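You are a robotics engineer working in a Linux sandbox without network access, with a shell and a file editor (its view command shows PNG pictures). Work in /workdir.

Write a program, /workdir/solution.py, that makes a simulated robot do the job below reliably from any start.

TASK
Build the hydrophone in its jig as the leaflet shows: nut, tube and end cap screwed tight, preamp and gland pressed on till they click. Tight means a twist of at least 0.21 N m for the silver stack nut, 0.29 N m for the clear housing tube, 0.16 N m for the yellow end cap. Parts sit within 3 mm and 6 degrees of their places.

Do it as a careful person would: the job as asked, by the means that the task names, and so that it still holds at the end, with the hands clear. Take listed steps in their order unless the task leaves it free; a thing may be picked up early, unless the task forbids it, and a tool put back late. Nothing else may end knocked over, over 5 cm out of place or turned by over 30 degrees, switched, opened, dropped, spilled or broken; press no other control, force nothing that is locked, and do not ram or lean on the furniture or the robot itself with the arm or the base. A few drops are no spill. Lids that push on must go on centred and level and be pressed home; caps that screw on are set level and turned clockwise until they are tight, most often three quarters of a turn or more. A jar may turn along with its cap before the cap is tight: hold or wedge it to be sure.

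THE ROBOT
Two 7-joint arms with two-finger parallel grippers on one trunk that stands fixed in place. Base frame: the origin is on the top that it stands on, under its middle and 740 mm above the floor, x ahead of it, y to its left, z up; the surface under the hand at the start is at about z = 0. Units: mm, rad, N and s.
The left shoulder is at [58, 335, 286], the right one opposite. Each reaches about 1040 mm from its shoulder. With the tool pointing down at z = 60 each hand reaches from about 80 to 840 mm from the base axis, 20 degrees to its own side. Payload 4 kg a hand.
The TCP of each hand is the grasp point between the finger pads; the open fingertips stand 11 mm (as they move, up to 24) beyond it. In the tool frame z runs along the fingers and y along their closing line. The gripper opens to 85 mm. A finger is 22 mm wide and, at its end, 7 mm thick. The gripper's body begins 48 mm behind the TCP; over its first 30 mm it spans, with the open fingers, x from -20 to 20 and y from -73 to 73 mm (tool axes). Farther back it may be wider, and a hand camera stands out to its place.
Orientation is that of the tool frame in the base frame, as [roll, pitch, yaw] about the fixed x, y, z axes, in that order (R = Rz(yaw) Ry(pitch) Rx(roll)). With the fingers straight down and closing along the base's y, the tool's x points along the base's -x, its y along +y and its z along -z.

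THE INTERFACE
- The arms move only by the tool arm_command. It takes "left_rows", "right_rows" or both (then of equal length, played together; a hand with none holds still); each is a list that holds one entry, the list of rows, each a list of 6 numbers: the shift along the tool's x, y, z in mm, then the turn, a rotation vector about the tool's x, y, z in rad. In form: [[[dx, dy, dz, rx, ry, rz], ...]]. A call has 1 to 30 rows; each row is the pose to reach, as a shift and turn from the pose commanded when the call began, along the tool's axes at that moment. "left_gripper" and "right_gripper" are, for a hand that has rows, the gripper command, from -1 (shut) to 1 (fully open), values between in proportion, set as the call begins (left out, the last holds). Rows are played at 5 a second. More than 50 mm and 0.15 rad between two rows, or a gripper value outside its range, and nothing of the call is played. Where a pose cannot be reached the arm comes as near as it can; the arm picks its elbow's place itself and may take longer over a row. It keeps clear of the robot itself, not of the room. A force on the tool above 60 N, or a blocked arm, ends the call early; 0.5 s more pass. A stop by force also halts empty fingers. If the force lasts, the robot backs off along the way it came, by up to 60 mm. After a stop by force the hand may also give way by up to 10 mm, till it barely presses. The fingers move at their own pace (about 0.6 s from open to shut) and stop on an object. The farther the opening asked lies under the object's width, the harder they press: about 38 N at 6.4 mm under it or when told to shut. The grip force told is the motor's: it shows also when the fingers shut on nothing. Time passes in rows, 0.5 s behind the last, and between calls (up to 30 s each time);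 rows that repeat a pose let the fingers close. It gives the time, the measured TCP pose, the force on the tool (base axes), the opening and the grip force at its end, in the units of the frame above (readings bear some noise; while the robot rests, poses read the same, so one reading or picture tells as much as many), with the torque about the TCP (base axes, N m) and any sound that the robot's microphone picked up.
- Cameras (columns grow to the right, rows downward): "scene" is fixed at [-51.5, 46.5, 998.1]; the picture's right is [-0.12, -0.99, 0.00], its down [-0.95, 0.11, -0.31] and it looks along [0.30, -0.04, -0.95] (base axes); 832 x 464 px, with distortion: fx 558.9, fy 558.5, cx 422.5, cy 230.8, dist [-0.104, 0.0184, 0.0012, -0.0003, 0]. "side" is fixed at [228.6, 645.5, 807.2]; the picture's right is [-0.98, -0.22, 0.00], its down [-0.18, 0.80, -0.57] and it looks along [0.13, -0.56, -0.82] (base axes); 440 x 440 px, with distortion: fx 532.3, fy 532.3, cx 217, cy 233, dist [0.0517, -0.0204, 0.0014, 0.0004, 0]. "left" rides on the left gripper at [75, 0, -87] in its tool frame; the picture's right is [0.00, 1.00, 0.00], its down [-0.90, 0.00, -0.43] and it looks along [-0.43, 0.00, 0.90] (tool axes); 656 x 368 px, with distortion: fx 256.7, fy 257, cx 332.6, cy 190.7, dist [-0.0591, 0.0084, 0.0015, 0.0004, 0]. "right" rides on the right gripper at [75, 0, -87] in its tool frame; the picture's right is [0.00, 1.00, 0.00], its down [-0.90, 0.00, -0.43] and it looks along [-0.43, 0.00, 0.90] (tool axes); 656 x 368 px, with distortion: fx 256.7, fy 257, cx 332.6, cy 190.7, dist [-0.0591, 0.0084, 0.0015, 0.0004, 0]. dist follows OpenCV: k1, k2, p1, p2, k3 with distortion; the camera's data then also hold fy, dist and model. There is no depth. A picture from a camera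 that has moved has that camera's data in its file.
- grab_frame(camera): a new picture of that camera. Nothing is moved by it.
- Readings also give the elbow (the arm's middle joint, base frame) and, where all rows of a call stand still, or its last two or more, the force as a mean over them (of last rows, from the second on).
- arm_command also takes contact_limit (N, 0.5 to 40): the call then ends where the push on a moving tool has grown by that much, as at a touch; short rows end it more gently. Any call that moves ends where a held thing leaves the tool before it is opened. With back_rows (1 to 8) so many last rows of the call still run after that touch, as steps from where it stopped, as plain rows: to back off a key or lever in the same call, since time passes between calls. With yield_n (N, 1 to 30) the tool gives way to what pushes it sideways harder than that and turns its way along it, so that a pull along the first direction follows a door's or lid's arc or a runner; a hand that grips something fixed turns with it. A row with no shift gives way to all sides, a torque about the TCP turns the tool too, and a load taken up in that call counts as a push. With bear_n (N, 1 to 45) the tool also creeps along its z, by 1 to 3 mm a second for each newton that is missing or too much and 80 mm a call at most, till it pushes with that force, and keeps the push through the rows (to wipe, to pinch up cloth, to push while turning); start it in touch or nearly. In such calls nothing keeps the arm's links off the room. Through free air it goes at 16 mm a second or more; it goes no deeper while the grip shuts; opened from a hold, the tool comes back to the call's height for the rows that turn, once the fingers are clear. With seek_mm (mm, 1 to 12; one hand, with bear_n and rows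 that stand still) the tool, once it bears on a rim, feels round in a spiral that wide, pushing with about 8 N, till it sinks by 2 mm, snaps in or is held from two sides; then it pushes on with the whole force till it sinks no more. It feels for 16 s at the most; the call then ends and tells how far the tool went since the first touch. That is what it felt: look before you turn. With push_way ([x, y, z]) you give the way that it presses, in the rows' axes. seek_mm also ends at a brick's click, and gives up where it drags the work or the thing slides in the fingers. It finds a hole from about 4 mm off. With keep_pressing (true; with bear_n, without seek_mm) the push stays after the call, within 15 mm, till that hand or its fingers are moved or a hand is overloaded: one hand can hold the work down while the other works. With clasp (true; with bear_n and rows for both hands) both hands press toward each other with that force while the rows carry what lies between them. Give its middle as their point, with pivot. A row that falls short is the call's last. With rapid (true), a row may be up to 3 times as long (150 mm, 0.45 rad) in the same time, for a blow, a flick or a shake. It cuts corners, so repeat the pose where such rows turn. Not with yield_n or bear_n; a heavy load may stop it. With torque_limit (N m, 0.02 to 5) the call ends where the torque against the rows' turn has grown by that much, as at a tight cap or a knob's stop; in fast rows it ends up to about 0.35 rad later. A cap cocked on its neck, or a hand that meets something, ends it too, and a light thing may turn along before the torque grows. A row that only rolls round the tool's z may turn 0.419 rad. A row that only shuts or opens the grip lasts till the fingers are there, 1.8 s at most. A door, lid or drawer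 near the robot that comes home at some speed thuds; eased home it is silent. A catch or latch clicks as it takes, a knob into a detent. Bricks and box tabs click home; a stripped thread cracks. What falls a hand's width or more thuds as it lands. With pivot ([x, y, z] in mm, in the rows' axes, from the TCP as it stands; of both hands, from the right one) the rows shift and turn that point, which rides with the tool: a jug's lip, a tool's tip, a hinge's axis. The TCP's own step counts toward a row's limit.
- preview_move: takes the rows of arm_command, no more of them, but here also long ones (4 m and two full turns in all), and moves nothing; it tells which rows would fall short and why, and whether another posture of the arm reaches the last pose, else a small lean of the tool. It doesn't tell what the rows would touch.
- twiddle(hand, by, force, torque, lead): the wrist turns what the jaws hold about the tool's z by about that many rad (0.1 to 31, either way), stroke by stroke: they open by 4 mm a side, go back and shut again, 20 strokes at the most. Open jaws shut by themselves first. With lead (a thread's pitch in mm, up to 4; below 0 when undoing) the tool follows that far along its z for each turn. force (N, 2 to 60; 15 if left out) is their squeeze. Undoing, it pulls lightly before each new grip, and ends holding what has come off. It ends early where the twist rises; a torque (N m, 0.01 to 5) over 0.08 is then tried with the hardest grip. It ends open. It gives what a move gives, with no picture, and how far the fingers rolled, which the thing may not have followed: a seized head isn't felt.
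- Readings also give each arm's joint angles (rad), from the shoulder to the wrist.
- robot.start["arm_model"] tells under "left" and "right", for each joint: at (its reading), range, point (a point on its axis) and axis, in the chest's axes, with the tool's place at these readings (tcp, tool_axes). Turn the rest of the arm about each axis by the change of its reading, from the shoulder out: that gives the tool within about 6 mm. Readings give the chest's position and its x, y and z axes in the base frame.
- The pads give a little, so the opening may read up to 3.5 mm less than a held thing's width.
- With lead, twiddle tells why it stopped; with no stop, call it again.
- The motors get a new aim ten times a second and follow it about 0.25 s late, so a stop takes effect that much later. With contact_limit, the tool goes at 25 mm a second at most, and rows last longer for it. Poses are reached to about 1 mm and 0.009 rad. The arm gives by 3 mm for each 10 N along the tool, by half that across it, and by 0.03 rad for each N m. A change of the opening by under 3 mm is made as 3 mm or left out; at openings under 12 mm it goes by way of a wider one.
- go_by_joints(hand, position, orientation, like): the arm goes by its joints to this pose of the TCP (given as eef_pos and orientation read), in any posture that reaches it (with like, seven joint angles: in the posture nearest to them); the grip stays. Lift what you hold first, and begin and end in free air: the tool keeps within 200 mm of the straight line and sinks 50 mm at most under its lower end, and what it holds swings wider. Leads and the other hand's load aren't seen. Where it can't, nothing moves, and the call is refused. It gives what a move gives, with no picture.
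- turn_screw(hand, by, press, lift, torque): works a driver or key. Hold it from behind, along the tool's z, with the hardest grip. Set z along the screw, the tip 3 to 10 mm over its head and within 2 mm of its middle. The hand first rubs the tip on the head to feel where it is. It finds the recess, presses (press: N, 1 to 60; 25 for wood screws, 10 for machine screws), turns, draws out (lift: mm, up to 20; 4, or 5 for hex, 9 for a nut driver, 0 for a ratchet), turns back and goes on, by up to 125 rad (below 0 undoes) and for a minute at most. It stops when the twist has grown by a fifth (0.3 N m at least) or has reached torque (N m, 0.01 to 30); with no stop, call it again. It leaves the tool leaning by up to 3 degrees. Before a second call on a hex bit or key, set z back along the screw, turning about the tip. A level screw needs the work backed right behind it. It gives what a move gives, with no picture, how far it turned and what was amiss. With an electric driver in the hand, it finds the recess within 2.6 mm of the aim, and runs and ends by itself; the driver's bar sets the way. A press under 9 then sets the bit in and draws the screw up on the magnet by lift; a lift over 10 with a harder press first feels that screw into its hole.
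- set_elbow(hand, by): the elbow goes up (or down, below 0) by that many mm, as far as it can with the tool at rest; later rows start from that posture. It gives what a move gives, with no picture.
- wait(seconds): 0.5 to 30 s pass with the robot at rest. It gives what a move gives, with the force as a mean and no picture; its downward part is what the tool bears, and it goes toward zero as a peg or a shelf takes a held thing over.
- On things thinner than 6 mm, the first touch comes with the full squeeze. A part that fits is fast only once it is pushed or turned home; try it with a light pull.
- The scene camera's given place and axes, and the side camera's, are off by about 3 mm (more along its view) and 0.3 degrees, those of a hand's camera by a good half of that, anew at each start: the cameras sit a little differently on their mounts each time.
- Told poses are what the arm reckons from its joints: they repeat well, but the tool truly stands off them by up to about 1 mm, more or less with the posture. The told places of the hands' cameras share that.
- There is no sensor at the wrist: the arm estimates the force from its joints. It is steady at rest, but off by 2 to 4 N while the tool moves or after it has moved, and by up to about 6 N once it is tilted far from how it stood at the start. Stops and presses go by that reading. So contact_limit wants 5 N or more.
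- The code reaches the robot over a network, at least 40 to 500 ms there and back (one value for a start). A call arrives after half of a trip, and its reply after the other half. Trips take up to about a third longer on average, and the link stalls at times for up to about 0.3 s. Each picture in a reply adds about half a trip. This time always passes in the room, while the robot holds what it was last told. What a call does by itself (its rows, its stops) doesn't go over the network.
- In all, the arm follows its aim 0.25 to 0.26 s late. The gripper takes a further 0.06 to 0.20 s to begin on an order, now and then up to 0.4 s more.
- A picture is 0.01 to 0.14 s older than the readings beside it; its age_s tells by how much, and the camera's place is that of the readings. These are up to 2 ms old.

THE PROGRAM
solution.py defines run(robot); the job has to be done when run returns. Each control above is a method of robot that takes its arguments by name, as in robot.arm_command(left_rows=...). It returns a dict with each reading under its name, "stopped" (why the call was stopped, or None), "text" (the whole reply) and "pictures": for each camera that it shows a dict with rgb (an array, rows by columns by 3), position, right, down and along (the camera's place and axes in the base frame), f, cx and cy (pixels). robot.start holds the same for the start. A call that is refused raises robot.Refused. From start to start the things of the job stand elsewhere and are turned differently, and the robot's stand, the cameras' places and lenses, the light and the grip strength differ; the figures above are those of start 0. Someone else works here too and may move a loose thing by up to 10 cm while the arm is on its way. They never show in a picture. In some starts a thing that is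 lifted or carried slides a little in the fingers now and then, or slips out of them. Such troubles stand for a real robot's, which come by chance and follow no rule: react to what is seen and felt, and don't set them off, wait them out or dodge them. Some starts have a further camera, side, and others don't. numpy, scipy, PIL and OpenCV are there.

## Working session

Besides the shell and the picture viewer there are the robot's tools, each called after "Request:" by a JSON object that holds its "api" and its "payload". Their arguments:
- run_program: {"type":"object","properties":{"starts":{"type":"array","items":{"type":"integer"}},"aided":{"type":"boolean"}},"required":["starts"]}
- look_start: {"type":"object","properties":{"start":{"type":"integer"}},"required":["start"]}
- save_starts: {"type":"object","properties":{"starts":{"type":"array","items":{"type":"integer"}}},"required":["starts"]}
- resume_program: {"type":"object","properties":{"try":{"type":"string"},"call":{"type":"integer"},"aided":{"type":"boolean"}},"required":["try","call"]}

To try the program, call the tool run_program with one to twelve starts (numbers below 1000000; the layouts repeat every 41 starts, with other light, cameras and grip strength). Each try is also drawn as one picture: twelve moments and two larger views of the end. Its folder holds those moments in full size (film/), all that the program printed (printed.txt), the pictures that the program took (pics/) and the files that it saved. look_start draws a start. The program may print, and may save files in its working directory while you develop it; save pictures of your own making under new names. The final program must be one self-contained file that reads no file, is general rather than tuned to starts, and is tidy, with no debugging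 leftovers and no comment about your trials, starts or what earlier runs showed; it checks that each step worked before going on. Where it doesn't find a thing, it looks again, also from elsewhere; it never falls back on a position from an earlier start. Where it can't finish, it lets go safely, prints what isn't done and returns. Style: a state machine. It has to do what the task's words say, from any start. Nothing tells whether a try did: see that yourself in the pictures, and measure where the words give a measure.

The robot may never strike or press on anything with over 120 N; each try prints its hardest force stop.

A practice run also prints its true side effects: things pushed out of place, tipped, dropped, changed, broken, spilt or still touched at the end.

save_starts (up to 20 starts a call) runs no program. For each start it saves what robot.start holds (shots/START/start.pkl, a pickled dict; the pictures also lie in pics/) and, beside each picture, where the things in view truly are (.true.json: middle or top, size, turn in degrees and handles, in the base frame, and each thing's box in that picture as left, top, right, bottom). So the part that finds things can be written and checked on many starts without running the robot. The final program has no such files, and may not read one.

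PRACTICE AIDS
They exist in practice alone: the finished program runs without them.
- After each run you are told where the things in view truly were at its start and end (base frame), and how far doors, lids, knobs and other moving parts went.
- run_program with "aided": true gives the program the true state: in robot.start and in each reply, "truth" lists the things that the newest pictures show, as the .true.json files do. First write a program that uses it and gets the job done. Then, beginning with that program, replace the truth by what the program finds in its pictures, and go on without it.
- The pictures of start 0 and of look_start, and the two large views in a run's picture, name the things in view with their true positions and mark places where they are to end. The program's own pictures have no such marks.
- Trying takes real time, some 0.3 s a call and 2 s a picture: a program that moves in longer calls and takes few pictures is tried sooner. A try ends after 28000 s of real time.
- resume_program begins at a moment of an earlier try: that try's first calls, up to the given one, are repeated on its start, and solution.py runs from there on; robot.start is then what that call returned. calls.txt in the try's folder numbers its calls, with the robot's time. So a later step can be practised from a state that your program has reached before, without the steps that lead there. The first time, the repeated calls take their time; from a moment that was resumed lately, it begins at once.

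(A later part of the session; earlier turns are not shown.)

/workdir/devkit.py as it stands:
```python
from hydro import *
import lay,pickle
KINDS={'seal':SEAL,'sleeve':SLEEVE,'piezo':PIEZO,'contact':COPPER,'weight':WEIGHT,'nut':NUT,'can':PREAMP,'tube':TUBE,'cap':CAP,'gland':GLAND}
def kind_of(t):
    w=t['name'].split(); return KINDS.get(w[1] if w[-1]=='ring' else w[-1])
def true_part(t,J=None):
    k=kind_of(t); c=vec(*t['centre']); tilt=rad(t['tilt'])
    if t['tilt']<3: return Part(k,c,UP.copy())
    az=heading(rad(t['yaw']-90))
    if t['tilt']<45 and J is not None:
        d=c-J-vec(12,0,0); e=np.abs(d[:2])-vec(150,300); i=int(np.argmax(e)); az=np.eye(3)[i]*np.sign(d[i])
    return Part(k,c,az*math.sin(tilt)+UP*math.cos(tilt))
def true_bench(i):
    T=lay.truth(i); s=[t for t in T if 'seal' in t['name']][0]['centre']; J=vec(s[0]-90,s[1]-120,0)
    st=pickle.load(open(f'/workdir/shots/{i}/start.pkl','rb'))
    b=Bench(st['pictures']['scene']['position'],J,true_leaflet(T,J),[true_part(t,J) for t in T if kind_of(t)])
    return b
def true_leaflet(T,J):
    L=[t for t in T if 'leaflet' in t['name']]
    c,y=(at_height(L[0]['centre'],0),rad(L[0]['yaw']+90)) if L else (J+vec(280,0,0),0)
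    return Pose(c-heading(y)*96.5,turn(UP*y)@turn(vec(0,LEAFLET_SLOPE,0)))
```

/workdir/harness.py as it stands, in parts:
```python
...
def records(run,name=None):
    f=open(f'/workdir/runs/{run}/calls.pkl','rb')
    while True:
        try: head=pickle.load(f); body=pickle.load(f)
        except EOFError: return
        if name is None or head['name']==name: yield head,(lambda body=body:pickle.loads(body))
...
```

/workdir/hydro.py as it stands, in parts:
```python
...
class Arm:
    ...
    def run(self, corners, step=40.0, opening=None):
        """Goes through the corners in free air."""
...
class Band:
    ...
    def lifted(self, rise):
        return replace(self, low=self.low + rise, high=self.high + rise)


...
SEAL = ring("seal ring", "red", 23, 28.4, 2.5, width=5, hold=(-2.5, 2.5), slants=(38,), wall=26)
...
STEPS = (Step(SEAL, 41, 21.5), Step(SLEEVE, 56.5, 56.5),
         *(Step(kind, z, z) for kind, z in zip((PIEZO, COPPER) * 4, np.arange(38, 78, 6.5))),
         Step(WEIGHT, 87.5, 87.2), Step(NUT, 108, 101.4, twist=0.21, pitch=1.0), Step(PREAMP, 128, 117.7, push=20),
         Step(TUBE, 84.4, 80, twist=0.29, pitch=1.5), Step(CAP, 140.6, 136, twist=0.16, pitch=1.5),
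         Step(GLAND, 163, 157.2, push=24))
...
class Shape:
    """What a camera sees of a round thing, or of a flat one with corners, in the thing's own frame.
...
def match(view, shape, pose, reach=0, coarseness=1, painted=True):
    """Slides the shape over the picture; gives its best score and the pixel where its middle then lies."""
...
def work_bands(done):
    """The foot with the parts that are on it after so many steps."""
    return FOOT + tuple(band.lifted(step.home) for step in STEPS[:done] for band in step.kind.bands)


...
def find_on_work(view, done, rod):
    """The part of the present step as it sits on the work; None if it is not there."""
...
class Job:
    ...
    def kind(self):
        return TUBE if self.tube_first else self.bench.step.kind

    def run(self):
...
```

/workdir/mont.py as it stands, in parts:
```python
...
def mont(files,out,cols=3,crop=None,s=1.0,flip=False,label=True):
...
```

```bash
cd /workdir && cat lg.sh lgn.sh; grep -n "INJECT\|TROUBLE" runs/033_start85/log.txt | tail -30; ls runs/033_start85 | head -20
```

```text
#!/bin/sh
# lg.sh run fromstep [n]
awk -v s="$2" 'f==0 && $3=="CHOOSE" && $4>=s {f=1} f' /workdir/runs/$1/log.txt | sed -e 's/ joints allow a turn about the tool.s z of: \[[^]]*\]//' -e 's/; the commanded pose.*//' -e 's/  */ /g' -e 's/the force on the tool changed by as much as was asked/touch/' | cut -c1-${4:-230} | head -${3:-60}
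#!/bin/sh
# lgn.sh run from to [width]
awk -v a=$2 -v b=$3 '{n=substr($1,2)+0} n>=a && n<=b' /workdir/runs/$1/log.txt | sed -e 's/ joints allow a turn about the tool.s z of: \[[^]]*\]//' -e 's/; the commanded pose.*//' -e 's/  */ /g' -e 's/the force on the tool changed by as much as was asked/touch/' | cut -c1-${4:-190}
19:[64 128] INJECT seal ring carry [320. -18. 157.] after troubles 0
20:[64 128] TROUBLE injected drop
26:[76 145] TROUBLE the seal ring is not on the work
33:[86 167] TROUBLE no hand gets at the seal ring
39:[92 179] TROUBLE no hand gets at the seal ring
45:[98 193] TROUBLE no hand gets at the seal ring
51:[104 206] TROUBLE no hand gets at the seal ring
59:[111 223] TROUBLE no hand gets at the seal ring
65:[117 237] TROUBLE no hand gets at the seal ring
71:[123 251] TROUBLE no hand gets at the seal ring
calls.pkl
calls.txt
film
film.png
log.txt
pics
printed.txt
solution.py
states.pkl
```

```bash
cd /workdir && ./lgn.sh 033_start85 60 100 260; ls runs/033_start85/pics | sed -n 18,40p; cat mont.py
```

```text
[60 121] find_held change [-0.2 0. -0.2] 2.5deg true [397.0, 79.0, 90.0] tilt 4 err [-1.9 1.6 0.1] sc 0.22
[60 121] ARRIVE 0 [([397.0, 79.0, 90.0], 4)]
[64 128] INJECT seal ring carry [320. -18. 157.] after troubles 0
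[64 128] TROUBLE injected drop
[64 128] RECOVER 0 r cpu 29
[66 130] CHECK 0 r cpu 29
[69 132] find_on_work None
[72 135] find_on_work None
[76 145] find_on_work None
[76 145] TROUBLE the seal ring is not on the work
[76 145] RECOVER 0 r cpu 30
[76 145] CHOOSE 0 r cpu 31
[76 145] SEARCH 0 r cpu 31
[79 149] LOOK 0 r cpu 31
[86 167] take_stock conta 0.62; seal ring [312. -37.4 31.6] ax [0.32 0.1 0.94] true [312.0, -37.0, 32.0] tilt 21 err [-0. -0.4 -0.4] 0.62
[86 167] PICK 0 r cpu 37
[86 167] TROUBLE no hand gets at the seal ring
[86 167] RECOVER 0 r cpu 39
[86 167] CHOOSE 0 r cpu 39
[86 167] LOOK 0 r cpu 39
[92 179] take_stock end c 0.71; seal ring [312.4 -36.7 31.5] ax [0.33 0.12 0.93] true [312.0, -37.0, 32.0] tilt 21 err [ 0.4 0.3 -0.5] 0.70; conta 0.61; conta 0.50
[92 179] PICK 0 r cpu 44
[92 179] TROUBLE no hand gets at the seal ring
[92 179] RECOVER 0 r cpu 47
[92 179] CHOOSE 0 r cpu 47
[92 179] LOOK 0 r cpu 47
[98 193] take_stock end c 0.72; seal ring [312. -37.4 31.5] ax [0.32 0.13 0.94] true [312.0, -37.0, 32.0] tilt 21 err [ 0. -0.4 -0.5] 0.62; conta 0.53
[98 193] PICK 0 r cpu 51
[98 193] TROUBLE no hand gets at the seal ring
[98 193] RECOVER 0 r cpu 54
[98 193] CHOOSE 0 r cpu 54
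[98 193] LOOK 0 r cpu 54
014_left.png
017_left.json
017_left.png
022_left.json
022_left.png
026_left.json
026_left.png
029_left.json
029_left.png
036_right.json
036_right.png
040_right.json
040_right.png
043_right.json
043_right.png
048_right.json
048_right.png
052_right.json
052_right.png
055_right.json
055_right.png
059_right.json
059_right.png
import cv2,numpy as np,sys
def mont(files,out,cols=3,crop=None,s=1.0,flip=False,label=True):
    ims=[]
    for f in files:
        im=cv2.imread(f) if isinstance(f,str) else f
        if crop: im=im[crop[1]:crop[3],crop[0]:crop[2]]
        if flip: im=im[::-1,::-1]
        im=np.ascontiguousarray(cv2.resize(im,None,fx=s,fy=s,interpolation=cv2.INTER_CUBIC if s>1 else cv2.INTER_AREA))
        if label and isinstance(f,str): cv2.putText(im,f.split('/')[-1][:-4],(3,14),0,0.5,(255,0,255),1)
        ims.append(im)
    H=max(i.shape[0] for i in ims); W=max(i.shape[1] for i in ims)
    ims=[cv2.copyMakeBorder(i,0,H-i.shape[0],0,W-i.shape[1],0) for i in ims]
    while len(ims)%cols: ims.append(np.zeros_like(ims[0]))
    cv2.imwrite(out,np.vstack([np.hstack(ims[i:i+cols]) for i in range(0,len(ims),cols)]))
```

```bash
cd /workdir && cat src/g_eyes.py
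```

```text
# ---------------------------------------------------------------- finding things

FOOT = (Band("silver", PLATE_TOP, BOSS_TOP, 0, 22), Band("silver", BOSS_TOP, ROD_TOP, 0, 3))
PLATE = tuple(vec(36 * x, 36 * y, PLATE_TOP) for x, y in ((1, 1), (-1, 1), (-1, -1), (1, -1)))
LEVEL = vec(1e-4, 1e-4, 1e-4)


def work_bands(done):
    """The foot with the parts that are on it after so many steps."""
    return FOOT + tuple(band.lifted(step.home) for step in STEPS[:done] for band in step.kind.bands)


@cache
def work_shape(done):
    return Shape(work_bands(done), PLATE)


def corrected(camera, mount):
    """The camera's true pose, from the told one and the error of its mount (a shift and a turn)."""
    return Pose(camera.to_world(mount[:3]), camera.axes @ turn(mount[3:]))


def landmarks():
    """The foot and the rings on their holders: each one's shape, place beside the rod, and the height of its top."""
    marks = [(work_shape(0), 0 * UP, PLATE_TOP)]
    for x, y in PEDESTALS:
        kind = PIEZO if y > 0 else COPPER
        marks.append((shape_of(kind), vec(x, y, HOLDER_TOP + kind.half), kind.half))
    return marks


def find_board(view):
    """The place of the rod, from the green board round it; None if the picture does not show the board."""
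    cell = 4
    grid = flat_grid((0, -700), (760, 700), cell, BOARD_TOP)
    pixels = view.project(grid)
    green = (2 * is_green(view.sample(view.picture.rgb, pixels)) - 1) * view.sample(view.clear, pixels)
    size = tuple(int(length / cell) | 1 for length in (BOARD_TO - BOARD_FROM)[:2])
    _, share, _, (column, row) = cv2.minMaxLoc(cv2.blur(green.astype(np.float32), size, borderType=cv2.BORDER_CONSTANT))
    return at_height(grid[row, column] - (BOARD_FROM + BOARD_TO) / 2, 0) if share > 0.4 else None


def find_leaflet(view, jig):
    """The pose of the leaflet that leans behind the board; None if the picture does not show it."""
    def rim(inset):
        corners = [vec(0, y * (LEAFLET_WIDTH / 2 - inset), z) for y, z in ((1, 150), (1, inset), (-1, inset), (-1, 150))]
        return np.vstack([stroke(a, b, 15)[0] for a, b in zip(corners, corners[1:])])

    def paper(points):
        pixels = view.project(places[:, None] + points)
        return ((view.sample(view.picture.paint("paper"), pixels) - 0.5) * view.sample(view.clear, pixels)).mean(1)

    places = jig + flat_grid((BOARD_TO[0], -60), (BOARD_TO[0] + 50, 60), 2.5, 0).reshape(-1, 3)
    turns = [turn(UP * rad(yaw)) @ turn(vec(0, LEAFLET_SLOPE, 0)) for yaw in range(-4, 5)]
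    scores = np.array([sum(paper(rim(inset) @ axes.T) - paper(rim(-inset) @ axes.T) for inset in (3, 7)) / 2
                       for axes in turns])
    way, place = np.unravel_index(scores.argmax(), scores.shape)
    return Pose(places[place], turns[way]) if scores.max() > 0.25 else None


def calibrate(views, jig, leeway):
    """Finds the error of a camera's mount, and the place of the rod within the leeway, from views of the board."""
    marks, told = landmarks(), [view.camera for view in views]
    unknowns = np.r_[np.zeros(6), jig[:2], np.zeros(2 * len(marks) - 2)]
    spread = np.r_[3, 3, 4, [0.008] * 3, leeway, leeway, [0.3] * (2 * len(marks) - 2)]
    start = unknowns.copy()

    def settle(values):
        for view, camera in zip(views, told):
            view.camera = corrected(camera, values[:6])
        shifts = values[6:8] + np.r_[0, 0, values[8:]].reshape(-1, 2)
        return [place + np.r_[shift, 0] for (_, place, _), shift in zip(marks, shifts)]

    def misses(values):
        places = settle(values)
        errors = [view.project(places[i] + UP * marks[i][2]) - pixel for view, i, pixel in sightings]
        return np.r_[np.ravel(errors) / 0.25, (values - start) / spread]

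    for first in (True, False):
        sightings = []
        for (i, place), view in product(enumerate(settle(unknowns)), views):
            shape, _, top = marks[i]
            pose = Pose(place, np.eye(3))
            if view.shows(view.outline(shape, pose)[0]).mean() > 0.9:
                reach = min(24, 22 * view.scale(place)) if first else 2
                score, pixel = match(view, shape, pose, reach, 1 + (reach > 15))
                pose = Pose(view.point_at(pixel, place[2]), pose.axes)
                pose = fit([view], shape, pose, np.r_[3, 3, 1e-3, LEVEL])
                if score > 0.25:
                    sightings.append((view, i, view.project(pose.at + UP * top)))
        if len(sightings) < 2 * len(views):
            settle(start)
            raise Trouble("too little of the board is seen to check the camera")
        unknowns = least_squares(misses, unknowns, loss="soft_l1", x_scale=spread).x
    settle(unknowns)
    return unknowns[:6], at_height(unknowns[6:8], 0)


def attitudes(kind):
    """The directions that a loose part's axis may have, the likeliest first."""
    lying = [heading(rad(azimuth)) for azimuth in range(0, 180 if kind.either_way else 360, 12)]
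    if not kind.flat:
        return [UP] + lying + ([] if kind.either_way else [-UP])
    standing = [UP] + [unit(UP + 0.4 * heading(rad(azimuth))) for azimuth in range(0, 360, 45)]
    return standing + lying[::2] + ([] if kind.either_way else [-UP])


def seen_at(view, part, pixel):
    """The part at its own height, shifted till its middle is seen at that pixel."""
    return replace(part, at=view.point_at(pixel, part.at[2]))


def coarseness(view, part):
    return int(np.clip(round(shape_of(part.kind).size * view.scale(part.at) / 32), 1, 6))


def likelihood(bench, part):
    """How likely a loose part is to lie like this."""
    tilt = min(part.tilt, math.pi - part.tilt)
    if not part.kind.flat:
        return 1.0
    if clearance(part.at[None], bench.holders()) < -2:
        return 0.7
    return 1.0 if tilt < rad(1) else 0.75 if tilt > rad(70) else 0.95 if bench.props_up(part) else 0.8


def ways_to_rest(bench, view, part):
    """The part as it may rest where the view shows it; near the board's edge there are several ways."""
    pixel, ways = view.project(part.at), {}
    for height, shift in product((0, BOARD_TOP), (0 * UP, vec(4, 4, 0), vec(-4, -4, 0), vec(4, -4, 0), vec(-4, 4, 0))):
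        depth = part.kind.half if abs(part.axis[2]) > 0.45 else part.kind.radius
        laid = bench.laid(replace(part, at=view.point_at(pixel, height + depth) + shift))
        ways[round(laid.at[2]), round(laid.axis[2], 1)] = laid
    return [seen_at(view, way, pixel) for way in ways.values()]


def refine(bench, views, part):
    """Fits a loose part to the pictures, of which the last shows it where it is given.
    Returns how well it matches them, and the part."""
    shape, rough = shape_of(part.kind), coarseness(views[-1], part)

    def fitted(guess, leeway, tilt):
        pose = fit(views, shape, guess.pose, vec(6, 6, leeway, tilt, tilt, tilt),
                   reaches=(2 * rough + 1, rough + 2, 3, 2, 2, 1.5))
        return Part(part.kind, pose.at, pose.axes[:, 2])

    options = [fitted(way, 1.5, 0.1) for way in ways_to_rest(bench, views[-1], part)]
    if abs(options[0].axis[2]) > math.cos(rad(25)):
        flat = replace(options[0], axis=UP * np.sign(part.axis[2]))
        options = [option for option in options if angle_between(option.axis, flat.axis) > rad(7)]
        options += [replace(fitted(way, 0.5, 1e-4), axis=flat.axis) for way in ways_to_rest(bench, views[-1], flat)]
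    scores = [np.mean([match(view, shape, p.pose)[0] for view in views]) * likelihood(bench, p) for p in options]
    return max(scores), options[np.argmax(scores)]


def seeds(bench, view, kind, around, radius):
    """Pixels worth a closer look: patches of the part's paint or, for a grey part, the dark spot of its hole."""
    cell, paint = 2.0, kind.bands[0].paint
    low = np.maximum(around[:2] - radius, bench.jig[:2] + TABLE_FROM)
    high = np.minimum(around[:2] + radius, bench.jig[:2] + TABLE_TO)
    if (high - low).min() < 2 * cell:
        return
    grid = flat_grid(low, high, cell, PLATE_TOP)
    pixels = view.project(grid)
    free = view.sample(view.clear, pixels) * ((bench.floor(grid, 1) < PLATE_TOP) | (PAINTS[paint].depth[0] > 0))
    likeness = view.sample(view.picture.paint(paint), pixels)

    def mean_within(reach, layer):
        disc = cv2.getStructuringElement(cv2.MORPH_ELLIPSE, (2 * round(reach / cell) + 1,) * 2)
        return cv2.filter2D(layer, -1, disc / disc.sum())

    heat = mean_within(kind.radius + 2, likeness * free)
    if paint == "silver":
        light = np.log(view.sample(view.picture.colours()[2], pixels) + 10)
        heat *= cv2.GaussianBlur(cv2.morphologyEx(light, cv2.MORPH_BLACKHAT, np.ones((7, 7), np.uint8)), (0, 0), 1) * 2
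    else:
        heat = cv2.GaussianBlur(heat - mean_within(2 * kind.radius + 14, likeness), (0, 0), 1.5)
    for _ in range(6):
        _, peak, _, (column, row) = cv2.minMaxLoc(heat)
        if peak < 0.11:
            return
        yield grid[row, column]
        cv2.circle(heat, (column, row), int(max(1.6 * kind.radius, 20) / cell), 0, -1)


def spot(bench, view, kind, around, radius):
    """What looks like that kind of part within the radius round a place, each with its score."""
    shape, anchor = shape_of(kind), (kind.bands[0].low + kind.bands[0].high) / 2
    found = []
    for seed in seeds(bench, view, kind, around, radius):
        guesses = []
        for axis in attitudes(kind):
            guess = bench.laid(Part(kind, seed - anchor * axis, axis))
            guess = seen_at(view, guess, view.project(seed - anchor * axis))
            reach = (0.5 * kind.radius + 4) * view.scale(seed)
            score, pixel = match(view, shape, guess.pose, reach, coarseness(view, guess))
            guesses.append((score * likelihood(bench, guess), len(guesses), seen_at(view, guess, pixel)))
            if score > 0.6:
                break
        best = [refine(bench, [view], guess) for score, _, guess in sorted(guesses)[-3:] if score > 0.12]
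        found += sorted(best, key=lambda sighting: sighting[0])[-1:]
    return found
```

```bash
cd /workdir && ls runs/033_start85/pics/*.png | sed -n 14,30p | tr '\n' ' '; python - <<'EOF'
import sys; sys.path.insert(0,'/workdir')
from mont import mont
import glob
fs=[f for f in sorted(glob.glob('/workdir/runs/033_start85/pics/0*_right.png')) if 68<=int(f.split('/')[-1][:3])<=92]
print(fs)
mont(fs[:6],'/workdir/v/a.png',3,(130,40,530,368),1.2)
EOF
```

```text
runs/033_start85/pics/036_right.png runs/033_start85/pics/040_right.png runs/033_start85/pics/043_right.png runs/033_start85/pics/048_right.png runs/033_start85/pics/052_right.png runs/033_start85/pics/055_right.png runs/033_start85/pics/059_right.png runs/033_start85/pics/062_right.png runs/033_start85/pics/067_right.png runs/033_start85/pics/073_right.png runs/033_start85/pics/084_right.png runs/033_start85/pics/087_right.png runs/033_start85/pics/092_right.png runs/033_start85/pics/095_scene.png runs/033_start85/pics/099_right.png runs/033_start85/pics/104_right.png runs/033_start85/pics/107_right.png ['/workdir/runs/033_start85/pics/073_right.png', '/workdir/runs/033_start85/pics/084_right.png', '/workdir/runs/033_start85/pics/087_right.png', '/workdir/runs/033_start85/pics/092_right.png']
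```

View /workdir/v/a.png

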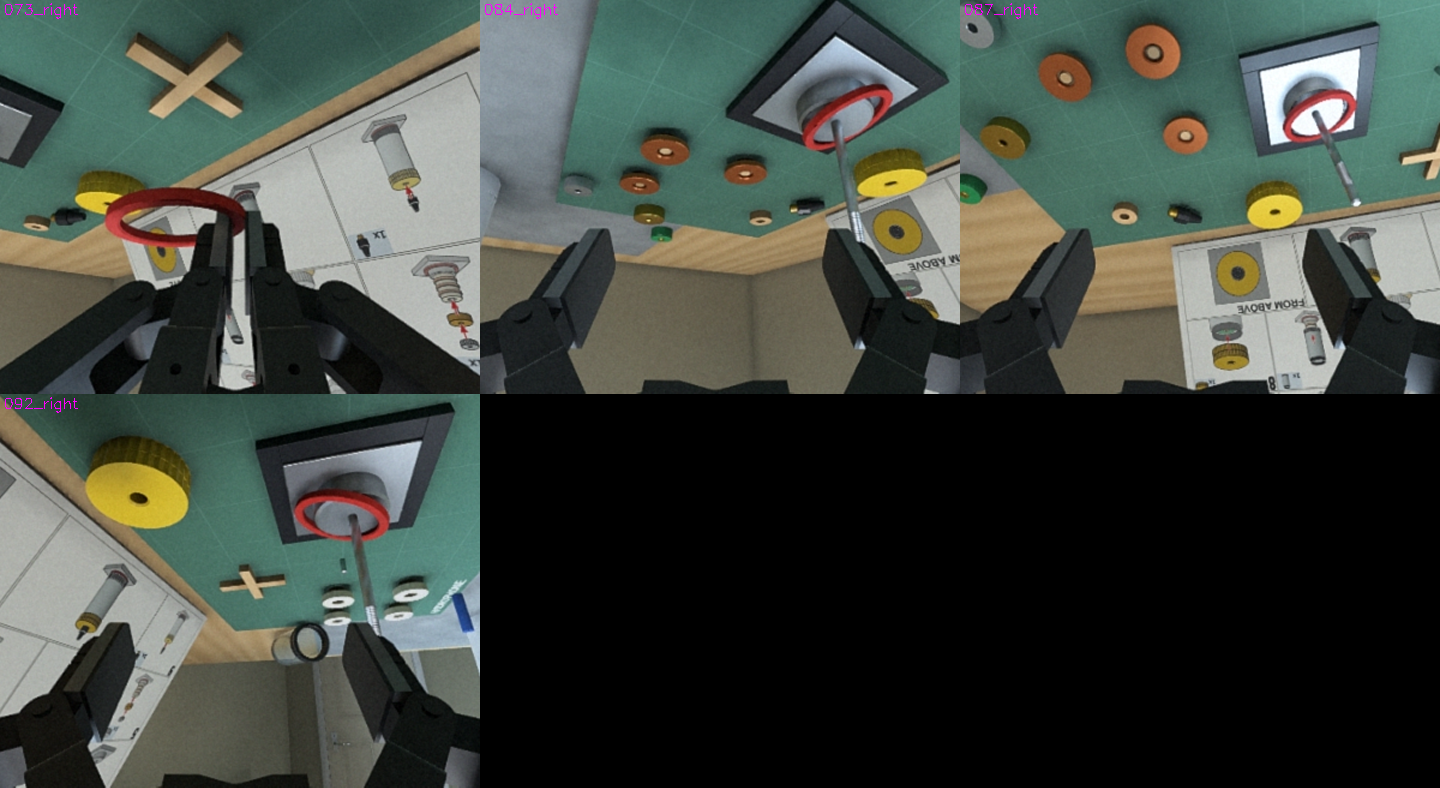

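```bash
cd /workdir && for f in runs/03[0-3]_*/log.txt; do n=$(grep -c "] PRESS" $f); [ $n -gt 0 ] && echo $f $n; done; for f in runs/033_*/log.txt; do echo "== $f $(head -1 $(dirname $f)/printed.txt)"; grep -A8 "INJECT.* work " $f | grep "find_on_work" | cut -c1-150 | head -8; done; cat src/b_body.py
```

```text
runs/032_start47/log.txt 1
runs/032_start57/log.txt 2
== runs/033_start82/log.txt stress tail weight
== runs/033_start83/log.txt stress stack nut
== runs/033_start84/log.txt stress preamp
== runs/033_start85/log.txt stress seal ring
== runs/033_start86/log.txt stress stack nut
== runs/033_start87/log.txt stress sleeve
== runs/033_start88/log.txt stress housing tube
== runs/033_start89/log.txt stress end cap
== runs/033_start90/log.txt stress preamp
== runs/033_start91/log.txt stress contact ring
== runs/033_start92/log.txt stress preamp
== runs/033_start95/log.txt stress cable gland
# ---------------------------------------------------------------- the robot's body

SIDES = {"left": 1, "right": -1}
UPPER_ARM, FOREARM, WRIST_TO_TCP = 421.0, 314.5, 309.5
CAMERA_IN_TOOL = vec(75, 0, -87)
PAD_HALF, PALM, FULL_OPENING = 11.0, 46.0, 85.0
PARKED = {side: Pose(vec(430, 420 * sign, 290), tool_axes(rad(-90 * sign))) for side, sign in SIDES.items()}
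PARKED_JOINTS = [-0.22, 0.2, 0.0, 1.69, 0.0, 1.25, -1.35]


def shoulder(side):
    return vec(58, 335 * SIDES[side], 286)


def tip_reach(opening):
    """How far the fingertips stand beyond the TCP."""
    return float(np.interp(opening, [0, 20, 38, 57, 70.6, 85.3], [23.7, 23.8, 22.4, 19.2, 15.8, 10.7]))


def block_points(low, high, step):
    """Points on the faces of a box."""
    ticks = [np.linspace(a, b, max(2, math.ceil((b - a) / step) + 1)) for a, b in zip(low, high)]
    grid = np.stack(np.meshgrid(*ticks, indexing="ij"), -1).reshape(-1, 3)
    return grid[(np.isclose(grid, low) | np.isclose(grid, high)).any(1)]


@cache
def finger_points(opening):
    """Points on both fingers, in the tool frame."""
    y, tip = opening / 2, tip_reach(opening)
    one = np.vstack([block_points((-11, y, tip - 10), (11, y + 7, tip), 4),
                     block_points((-11, y, tip - 38), (11, y + 14, tip - 10), 7),
                     block_points((-17, y + 2, tip - 52), (17, y + 26, tip - 38), 9)])
    return np.vstack([one, one * vec(1, -1, 1)])


def jaw_points(opening):
    """For each finger, points round it and round its links."""
    finger = np.split(finger_points(round(opening)), 2)[0]
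    link = block_points((-19, opening / 2, -75), (19, 52 + opening / 4, -50), 40)
    return [points * vec(1, side, 1) for points in (finger, link) for side in (1, -1)]


def housing_points(opening):
    """Points on the gripper's body, the camera and the wrist, in the tool frame."""
    span = 62 + 11 * opening / FULL_OPENING
    return np.vstack([block_points((-20, -span, -88), (20, span, -PALM), 14),
                      block_points((-58, -40, -135), (40, 40, -88), 18),
                      block_points((52, -20, -125), (96, 20, -78), 14),
                      block_points((-46, -50, -200), (98, 50, -135), 26),
                      block_points((-44, -44, -340), (44, 44, -200), 44)])


@cache
def hand_points(opening):
    return np.vstack([finger_points(opening), housing_points(opening)])


@cache
def hand_envelope():
    """Points round all that the hand may take up, whatever its opening."""
    return np.vstack([block_points((-14, -54, -PALM), (14, 54, tip_reach(0)), 10), hand_points(FULL_OPENING)])


@dataclass
class Posture:
    """The arm's shape with its elbow straight up."""
    elbow: np.ndarray
    joints: np.ndarray     # the wrist's distance, bearing and height from the shoulder; its twist, bend and roll
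    slack: np.ndarray      # how far the nearest joint is from its limit (below 0: out of reach)


def fold(reach):
    """The upper arm, the forearm's direction and the elbow's hinge that put the wrist there from the shoulder."""
    span = np.linalg.norm(reach, axis=-1, keepdims=True)
    hinge = unit(np.cross(UP, reach))
    along = (span ** 2 + UPPER_ARM ** 2 - FOREARM ** 2) / (2 * span)
    upper_arm = (along * reach + np.sqrt(np.maximum(UPPER_ARM ** 2 - along ** 2, 0)) * np.cross(reach, hinge)) / span
    return upper_arm, unit(reach - upper_arm), hinge


def posture(side, at, axes):
    """The posture for a tool pose, or for a whole array of them."""
    def dot(a, b):
        return np.clip((a * b).sum(-1), -1, 1)

    fingers = axes[..., 2]
    reach = at - WRIST_TO_TCP * fingers - shoulder(side)
    upper_arm, forearm, hinge = fold(reach)
    wrist_hinge = unit(np.cross(forearm, fingers))
    x, y, height = np.moveaxis(reach, -1, 0)
    span, swing = np.linalg.norm(reach, axis=-1), np.arctan2(y, x)
    twist = np.arctan2(dot(np.cross(forearm, hinge), wrist_hinge), dot(hinge, wrist_hinge))
    bend = np.arccos(dot(forearm, fingers))
    roll = np.arctan2(-dot(wrist_hinge, axes[..., 0]), dot(wrist_hinge, axes[..., 1])) % (2 * math.pi)
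    stoop = (upper_arm * np.cross(hinge, UP)).sum(-1) / UPPER_ARM     # an upright upper arm may swing round
    slack = np.min([(span - 256) / 60, (722 - span) / 100, np.maximum(0.15 + 2 * stoop, 0.05),
                    1.7 - np.abs(swing) + np.maximum(height / span - 0.7, 0) * 3, 2.4 - np.abs(twist),
                    1.98 - bend, (bend - 0.1) * 2.5, (math.pi - 0.3 - np.abs(roll - math.pi)) / 2], 0)
    return Posture(shoulder(side) + upper_arm, np.stack([np.hypot(x, y), swing, height, twist, bend, roll], -1), slack)


def tool_pose(side, joints):
    """The tool pose for the joints of a posture."""
    distance, swing, height, twist, bend, roll = joints
    reach = distance * heading(swing) + UP * height
    _, forearm, hinge = fold(reach)
    axes = np.column_stack([np.cross(hinge, forearm), hinge, forearm])
    axes = axes @ turn(UP * twist) @ turn(vec(0, bend, 0)) @ turn(-UP * roll)
    return Pose(shoulder(side) + reach + WRIST_TO_TCP * axes[:, 2], axes)


def postures(side, poses):
    return posture(side, np.array([p.at for p in poses]), np.array([p.axes for p in poses]))


def links(side, pose, elbow, margin=0.0):
    """An arm as obstacles for the other one."""
    joints = shoulder(side), elbow, pose.to_world(-WRIST_TO_TCP * UP), pose.at
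    return [Cylinder(*ends, radius + margin) for *ends, radius in zip(joints, joints[1:], (55, 52, 80))]


@cache
def waiting_arm(working_side):
    """The other arm where it waits, with room to spare."""
    side, pose = next(item for item in PARKED.items() if item[0] != working_side)
    return links(side, pose, posture(side, pose.at, pose.axes).elbow, 30)


def strain(slack):
    """A cost that grows toward the arm's limits."""
    return np.maximum(0.4 - slack, 0) ** 2 * 10
```

```bash
cd /workdir && for f in runs/033_*/log.txt; do echo "== $f $(head -1 $(dirname $f)/printed.txt)"; grep "INJECT" $f | awk '{print $5,$6}' | tr '\n' ' '; echo; done | cut -c1-200; grep -B6 -A8 "] PRESS" runs/032_start47/log.txt | cut -c1-200 | head -30; grep -B3 -A4 "] PRESS" runs/032_start57/log.txt | cut -c1-200 | head -30
```

```text
== runs/033_start82/log.txt stress tail weight
weight lift weight carry weight carry weight lift weight lift weight carry weight lift weight carry weight lift weight lift 
== runs/033_start83/log.txt stress stack nut
nut carry 
== runs/033_start84/log.txt stress preamp
carry [ carry [353. carry [339. lift [258. lift [465. carry [355. lift [462. lift [463. lift [463. lift [465. 
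== runs/033_start85/log.txt stress seal ring
ring carry 
== runs/033_start86/log.txt stress stack nut
nut lift 
== runs/033_start87/log.txt stress sleeve
lift [421. carry [399. carry [389. lift [375. lift [388. carry [366. lift [367. lift [399. carry [369. lift [388. 
== runs/033_start88/log.txt stress housing tube
tube carry tube carry tube lift tube carry tube carry tube carry tube lift tube carry tube lift tube lift 
== runs/033_start89/log.txt stress end cap
cap lift cap carry cap lift cap carry cap lift cap lift cap carry cap lift cap lift cap lift 
== runs/033_start90/log.txt stress preamp
lift [ lift [ carry [305. lift [414. lift [413. carry [305. lift [349. carry [304. lift [ carry [305. 
== runs/033_start91/log.txt stress contact ring
ring carry ring carry ring lift ring carry ring lift ring lift ring lift ring carry ring lift ring lift 
== runs/033_start92/log.txt stress preamp
carry [355. carry [ lift [ carry [355. lift [ lift [ lift [ lift [463. carry [354. lift [462. 
== runs/033_start95/log.txt stress cable gland
gland carry gland carry gland carry gland carry gland lift gland lift gland lift gland lift gland lift gland lift 
[114 240] FIT 0 r cpu 45
[117 244]       set_elbow {'by': 45.89840214989465} p [376.9, 25.1, 157.3] F [0.0, -0.8, 1.2] Mz -0.42 w 5.6 q7 2.142 | 
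[118 244]     find_held change [ 0.7 -0.   1.1] 3.2deg true [354.0, 12.0, 138.0] tilt 3 err [-0.  -0.9 -0.5] sc 0.45
[118 244]     find_rod [355.2   9.7   0. ] change [ 0. -0.  0.]
[123 262] CHECK 0 r cpu 47
[126 265]     find_on_work seal ring [353.8   9.4  27.8] ax [-0.23 -0.14  0.96] true [355.0, 10.0, 22.0] tilt 0 err [-1.2 -0.6  5.8] sc 0.23
[126 265] PRESS 0 r cpu 47
[131 279]       arm_command {} p [352.2, 12.6, 47.5] F [1.9, 1.1, 2.3] Mz -0.23 w 47.3 q7 0.81 | right joints allow a turn about the tool's z of: [2.443, -2.618] stopped in row 11 (right hand): the fo
[132 282]       arm_command {'bear_n': 8} p [352.3, 12.8, 47.3] F [1.6, 0.8, 8.1] Mz -0.23 w 47.6 q7 0.81 | right joints allow a turn about the tool's z of: [2.443, -2.618]
[134 285] CHECK 0 r cpu 47
[137 288]     find_on_work seal ring [355.7   9.6  20.5] ax [-0.  0.  1.] true [354.0, 10.0, 22.0] tilt 0 err [ 1.7 -0.4 -1.5] sc 0.20
[137 288] CHOOSE 1 r cpu 48
[137 288] LOOK 1 r cpu 48
[146 303]     take_stock piezo 0.70; sleeve [391.1 339.3  22.7] ax [0. 0. 1.] true [391.0, 340.0, 23.0] tilt 0 err [ 0.1 -0.7 -0.3] 0.65
[146 303] PICK 1 l cpu 50
[97 212]       arm_command {} p [341.7, 33.5, 59.9] F [-0.8, 1.1, 1.6] Mz 0.21 w 6.4 q7 -0.518 | left joints allow a turn about the tool's z of: [5.411, -2.793] stopped in row 21 (left hand): the forc
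[99 216] CHECK 0 l cpu 53
[102 218]     find_on_work seal ring [354.7  10.5  23.6] ax [ 0.06 -0.04  1.  ] true [354.0, 11.0, 22.0] tilt 0 err [ 0.7 -0.5  1.6] sc 0.23
[102 218] PRESS 0 l cpu 54
[107 232]       arm_command {} p [359.4, 10.4, 47.4] F [-1.5, -0.5, 0.8] Mz 0.09 w 47.2 q7 -0.459 | left joints allow a turn about the tool's z of: [4.712, -2.967] stopped in row 11 (left hand): the f
[108 235]       arm_command {'bear_n': 8} p [359.5, 10.2, 47.2] F [-2.3, 0.6, 8.6] Mz 0.11 w 47.6 q7 -0.463 | left joints allow a turn about the tool's z of: [4.712, -2.967]
[110 238] CHECK 0 l cpu 54
[113 242]     find_on_work seal ring [354.4   8.4  29.6] ax [ 0.01 -0.26  0.97] true [354.0, 11.0, 22.0] tilt 0 err [ 0.4 -2.6  7.6] sc 0.22
[113 242] PRESS 0 l cpu 55
[118 256]       arm_command {} p [353.4, 6.3, 47.4] F [-0.6, 1.3, 3.3] Mz -0.21 w 47.6 q7 0.438 | left joints allow a turn about the tool's z of: [2.967, -4.538] stopped in row 11 (left hand): the for
[119 260]       arm_command {'bear_n': 8} p [353.5, 6.3, 47.3] F [-1.3, 2.2, 9.0] Mz -0.22 w 47.6 q7 0.438 | left joints allow a turn about the tool's z of: [2.967, -4.538]
[121 262] CHECK 0 l cpu 55
[124 264]     find_on_work seal ring [354.1  10.9  20.4] ax [-0.01 -0.    1.  ] true [354.0, 11.0, 22.0] tilt 0 err [ 0.1 -0.1 -1.6] sc 0.20
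```

```bash
cd /workdir && ./lgn.sh 033_start91 40 400 150 | grep -v "take_stock\|RECOVER\|CHOOSE\|find_again" | head -70
```

```text
[45 105] LOOK 0 r cpu 30
[51 122] PICK 0 r cpu 32
[59 137] FIT 0 r cpu 32
[60 137] find_held change [0.1 0.2 0.3] 0.2deg true [310.0, -95.0, 87.0] tilt 1 err [-0.5 -0.2 -0.4] sc 0.46
[60 137] ARRIVE 0 [([235.0, -95.0, 20.0], 0)]
[64 143] INJECT contact ring carry [307. -38. 157.] after troubles 0
[64 143] TROUBLE injected drop
[65 144] SEARCH 0 r cpu 32
[69 153] LOOK 0 r cpu 33
[75 162] PICK 0 r cpu 36
[85 185] arm_command {} p [296.8, -99.5, 110.2] F [0.0, -1.4, -2.4] Mz 0.04 w 0.0 q7 -2.07 | left stopped in row 6 (left hand): the held thing left th
[85 185] TROUBLE stopped in row 6 (left hand): the held thing left the tool
[86 186] SEARCH 0 l cpu 37
[89 192] LOOK 0 r cpu 38
[95 201] PICK 0 r cpu 41
[103 218] TROUBLE the fingers did not get the contact ring
[105 221] LOOK 0 r cpu 41
[111 229] PICK 0 r cpu 45
[119 246] FIT 0 r cpu 46
[120 246] find_held change [-0.3 0. -0. ] 0.9deg true [235.0, -95.0, 86.0] tilt 1 err [-0.5 -0. 0.5] sc 0.50
[120 246] ARRIVE 1 [([235.0, -95.0, 86.0], 1)]
[123 250] arm_command {} p [256.4, -63.7, 206.4] F [0.2, -0.1, -1.6] Mz 0.03 w 51.5 q7 -1.148 | right heard: thud
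[124 251] INJECT contact ring carry [256. -64. 206.] after troubles 3
[124 251] TROUBLE injected drop
[125 252] SEARCH 0 r cpu 46
[128 256] LOOK 0 r cpu 47
[134 265] PICK 0 r cpu 52
[142 283] TROUBLE the fingers did not get the contact ring
[144 286] LOOK 0 r cpu 52
[150 292] PICK 0 r cpu 57
[153 305] set_elbow {'by': 53.319972624959746} p [321.8, -159.7, 104.0] F [0.9, 0.9, -2.0] Mz 0.16 w 85.1 q7 -0.527 | 
[155 305] TROUBLE the contact ring has moved
[156 307] LOOK 0 r cpu 58
[162 319] PICK 0 r cpu 65
[170 340] TROUBLE the fingers did not get the contact ring
[172 342] LOOK 0 r cpu 65
[178 349] PICK 0 r cpu 69
[186 368] STAGE 0 r cpu 70
[188 374] ELBOW arm_command right [ 455. -192. 331.] off [ 192. -138. -191.] q [ 0.4 1.5 -1.4 1.5 0.5 1.3 1.6]
[189 378] set_elbow {'by': 191.48293510020056} p [128.5, 109.7, 106.8] F [-0.5, 0.7, -1.3] Mz -0.1 w 38.0 q7 2.447 | 
[190 378] find_held change [-0. -0. -0.3] 0.1deg true [115.0, 110.0, 95.0] tilt 179 err [ 1. -0.3 2.6] sc 0.23
[193 387] arm_command {} p [128.6, 109.3, 22.2] F [1.1, 0.4, -0.3] Mz -0.05 w 38.0 q7 2.536 | right stopped in row 8 (right hand): touch
[195 391] LOOK 0 r cpu 71
[201 398] PICK 0 r cpu 74
[211 422] FIT 0 r cpu 76
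[212 422] find_held change [-0.5 -0.1 -0.3] 1.1deg true [116.0, 109.0, 85.0] tilt 180 err [-0. -0.2 0.1] sc 0.30
[212 422] ARRIVE 2 [([116.0, 109.0, 85.0], 180)]
[215 426] arm_command {} p [165.4, 93.1, 157.9] F [0.1, 1.5, -3.7] Mz -0.05 w 50.8 q7 1.929 | right heard: thud
[216 428] INJECT contact ring lift [165. 94. 158.] after troubles 5
[216 428] TROUBLE injected drop
[217 429] SEARCH 0 r cpu 76
[225 446] LOOK 0 l cpu 79
[237 473] PICK 0 r cpu 82
[245 488] FIT 0 r cpu 82
[246 488] find_held change [-0.6 -0.1 -0.6] 0.9deg true [115.0, 106.0, 85.0] tilt 179 err [ 0. 0.1 -0.2] sc 0.34
[246 488] ARRIVE 3 [([115.0, 106.0, 85.0], 179)]
[250 496] INJECT contact ring carry [305. 9. 173.] after troubles 1
[250 496] TROUBLE injected drop
[251 497] CHECK 0 r cpu 83
[254 500] find_on_work None
[257 506] find_on_work None
[260 510] find_on_work None
[260 510] TROUBLE the contact ring is not on the work
[260 510] LOOK 0 r cpu 84
[262 516] ELBOW arm_command right [ 61. -37. 588.] off [-126. 169. -78.] q [ 1.6 0.8 1.3 2.1 -0.9 1. -1.1]
[263 519] set_elbow {'by': 77.58042046450612} p [315.2, -80.1, 98.3] F [0.8, 0.4, -2.8] Mz -0.02 w 85.1 q7 -1.724 | 
[267 524] PICK 0 r cpu 88
[273 536] TROUBLE the contact ring has moved
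[274 538] LOOK 0 r cpu 89
[282 550] PICK 0 l cpu 92
```

```bash
cd /workdir && cat > t/sealwork.py <<'EOF'
import sys,glob; sys.path.insert(0,'/workdir')
from harness import *
from multiprocessing import Pool
def one(run):
    out=[]
    try:
        for head,body in records(run,'find_on_work'):
            if head['done']!=0: continue
            view,done,rod=body()
            if H.STEPS[0].kind is not SEAL: continue
            t=[t for t in head['truth'] if kind_of(t) is SEAL]
            if run.startswith('033') and not run.endswith('85'): continue
            step=STEPS[0]
            shape = Shape(step.kind.bands, screens=tuple(band.lifted(-step.home) for band in work_bands(done)))
            t0=time.process_time(); p=find_on_work(view,done,rod); dt=time.process_time()-t0
            out.append(f"{run} {head['n']} true {[(x['centre'],x['tilt']) for x in t]} got {None if p is None else ((p.at).round(1),round(math.degrees(p.tilt)),round(match(view,shape,p.pose)[0],2))} {dt:.1f}s")
    except Exception as e: out.append(f'{run} {e!r}')
    return out
runs=sorted(r.split('/')[-2] for r in glob.glob('/workdir/runs/03[0-3]_*/calls.pkl'))
with Pool(6) as P:
    for o in P.map(one,runs):
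        for l in o: print(l)
EOF
export OMP_NUM_THREADS=1; python - < t/sealwork.py 2>&1 | cut -c1-160
```

```text
031_start42 106 true [([306.0, -39.0, 22.0], 0)] got (array([306.3, -39.2,  20.7]), 0, np.float32(0.58)) 0.6s
031_start43 103 true [([356.0, 10.0, 22.0], 0)] got (array([355. ,  11.2,  20.5]), 0, np.float32(0.49)) 0.5s
031_start44 110 true [([305.0, -40.0, 22.0], 0)] got (array([304.4, -39.8,  20.3]), 0, np.float32(0.55)) 0.6s
031_start46 105 true [([356.0, -40.0, 22.0], 0)] got (array([354.5, -39.1,  20.2]), 1, np.float32(0.54)) 0.5s
031_start49 110 true [([305.0, -89.0, 22.0], 0)] got (array([305.9, -89.9,  20.3]), 0, np.float32(0.62)) 0.4s
031_start50 103 true [([306.0, 10.0, 22.0], 0)] got (array([305.4,  11.1,  20.2]), 0, np.float32(0.51)) 0.4s
031_start51 103 true [([354.0, -41.0, 22.0], 0)] got (array([355.2, -41.3,  20.3]), 1, np.float32(0.5)) 0.5s
031_start52 121 true [([305.0, 60.0, 22.0], 0)] got (array([305.4,  59.7,  20.9]), 0, np.float32(0.51)) 0.4s
031_start53 103 true [([305.0, -89.0, 22.0], 0)] got (array([304.8, -88.9,  20.2]), 0, np.float32(0.51)) 0.6s
032_start41 102 true [([297.0, 54.0, 32.0], 21)] got None 0.5s
032_start41 105 true [([297.0, 54.0, 32.0], 21)] got None 0.5s
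032_start41 109 true [([297.0, 54.0, 32.0], 21)] got None 0.5s
032_start41 211 true [([305.0, 59.0, 22.0], 180)] got (array([305.6,  59.6,  21.5]), 0, np.float32(0.6)) 0.5s
032_start43 101 true [([387.0, 66.0, 17.0], 12)] got None 0.5s
032_start43 105 true [([387.0, 66.0, 17.0], 12)] got None 0.5s
032_start43 108 true [([387.0, 66.0, 17.0], 12)] got None 0.4s
032_start43 137 true [([354.0, 10.0, 22.0], 0)] got (array([353.7,   9.5,  21.3]), 0, np.float32(0.47)) 0.4s
032_start47 126 true [([355.0, 10.0, 22.0], 0)] got (array([353.8,   9.4,  27.8]), 16, np.float32(0.4)) 0.6s
032_start47 137 true [([354.0, 10.0, 22.0], 0)] got (array([355.7,   9.6,  20.5]), 0, np.float32(0.47)) 0.5s
032_start54 123 true [([356.0, -140.0, 22.0], 0)] got (array([ 353.9, -138.9,   20.2]), 1, np.float32(0.56)) 0.5s
032_start55 128 true [([356.0, 10.0, 22.0], 0)] got (array([355.4,  12.1,  20.2]), 1, np.float32(0.55)) 0.6s
032_start56 107 true [([356.0, 10.0, 22.0], 0)] got (array([354.5,   9.9,  20.3]), 1, np.float32(0.51)) 0.4s
032_start57 102 true [([354.0, 11.0, 22.0], 0)] got (array([354.7,  10.5,  23.6]), 4, np.float32(0.49)) 0.5s
032_start57 113 true [([354.0, 11.0, 22.0], 0)] got (array([354.4,   8.4,  29.6]), 15, np.float32(0.35)) 0.5s
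032_start57 124 true [([354.0, 11.0, 22.0], 0)] got (array([354.1,  10.9,  20.4]), 0, np.float32(0.47)) 0.5s
032_start58 133 true [([304.0, -39.0, 22.0], 0)] got (array([305.1, -38.9,  20.5]), 1, np.float32(0.63)) 0.4s
032_start59 103 true [([354.0, 11.0, 22.0], 0)] got (array([354.8,  10.3,  20.9]), 0, np.float32(0.48)) 0.4s
032_start60 191 true [([354.0, 60.0, 22.0], 0)] got (array([354.4,  60.9,  20.5]), 0, np.float32(0.59)) 0.4s
033_start85 69 true [([312.0, -37.0, 32.0], 21)] got None 0.5s
033_start85 72 true [([312.0, -37.0, 32.0], 21)] got None 0.5s
033_start85 76 true [([312.0, -37.0, 32.0], 21)] got None 0.5s
```

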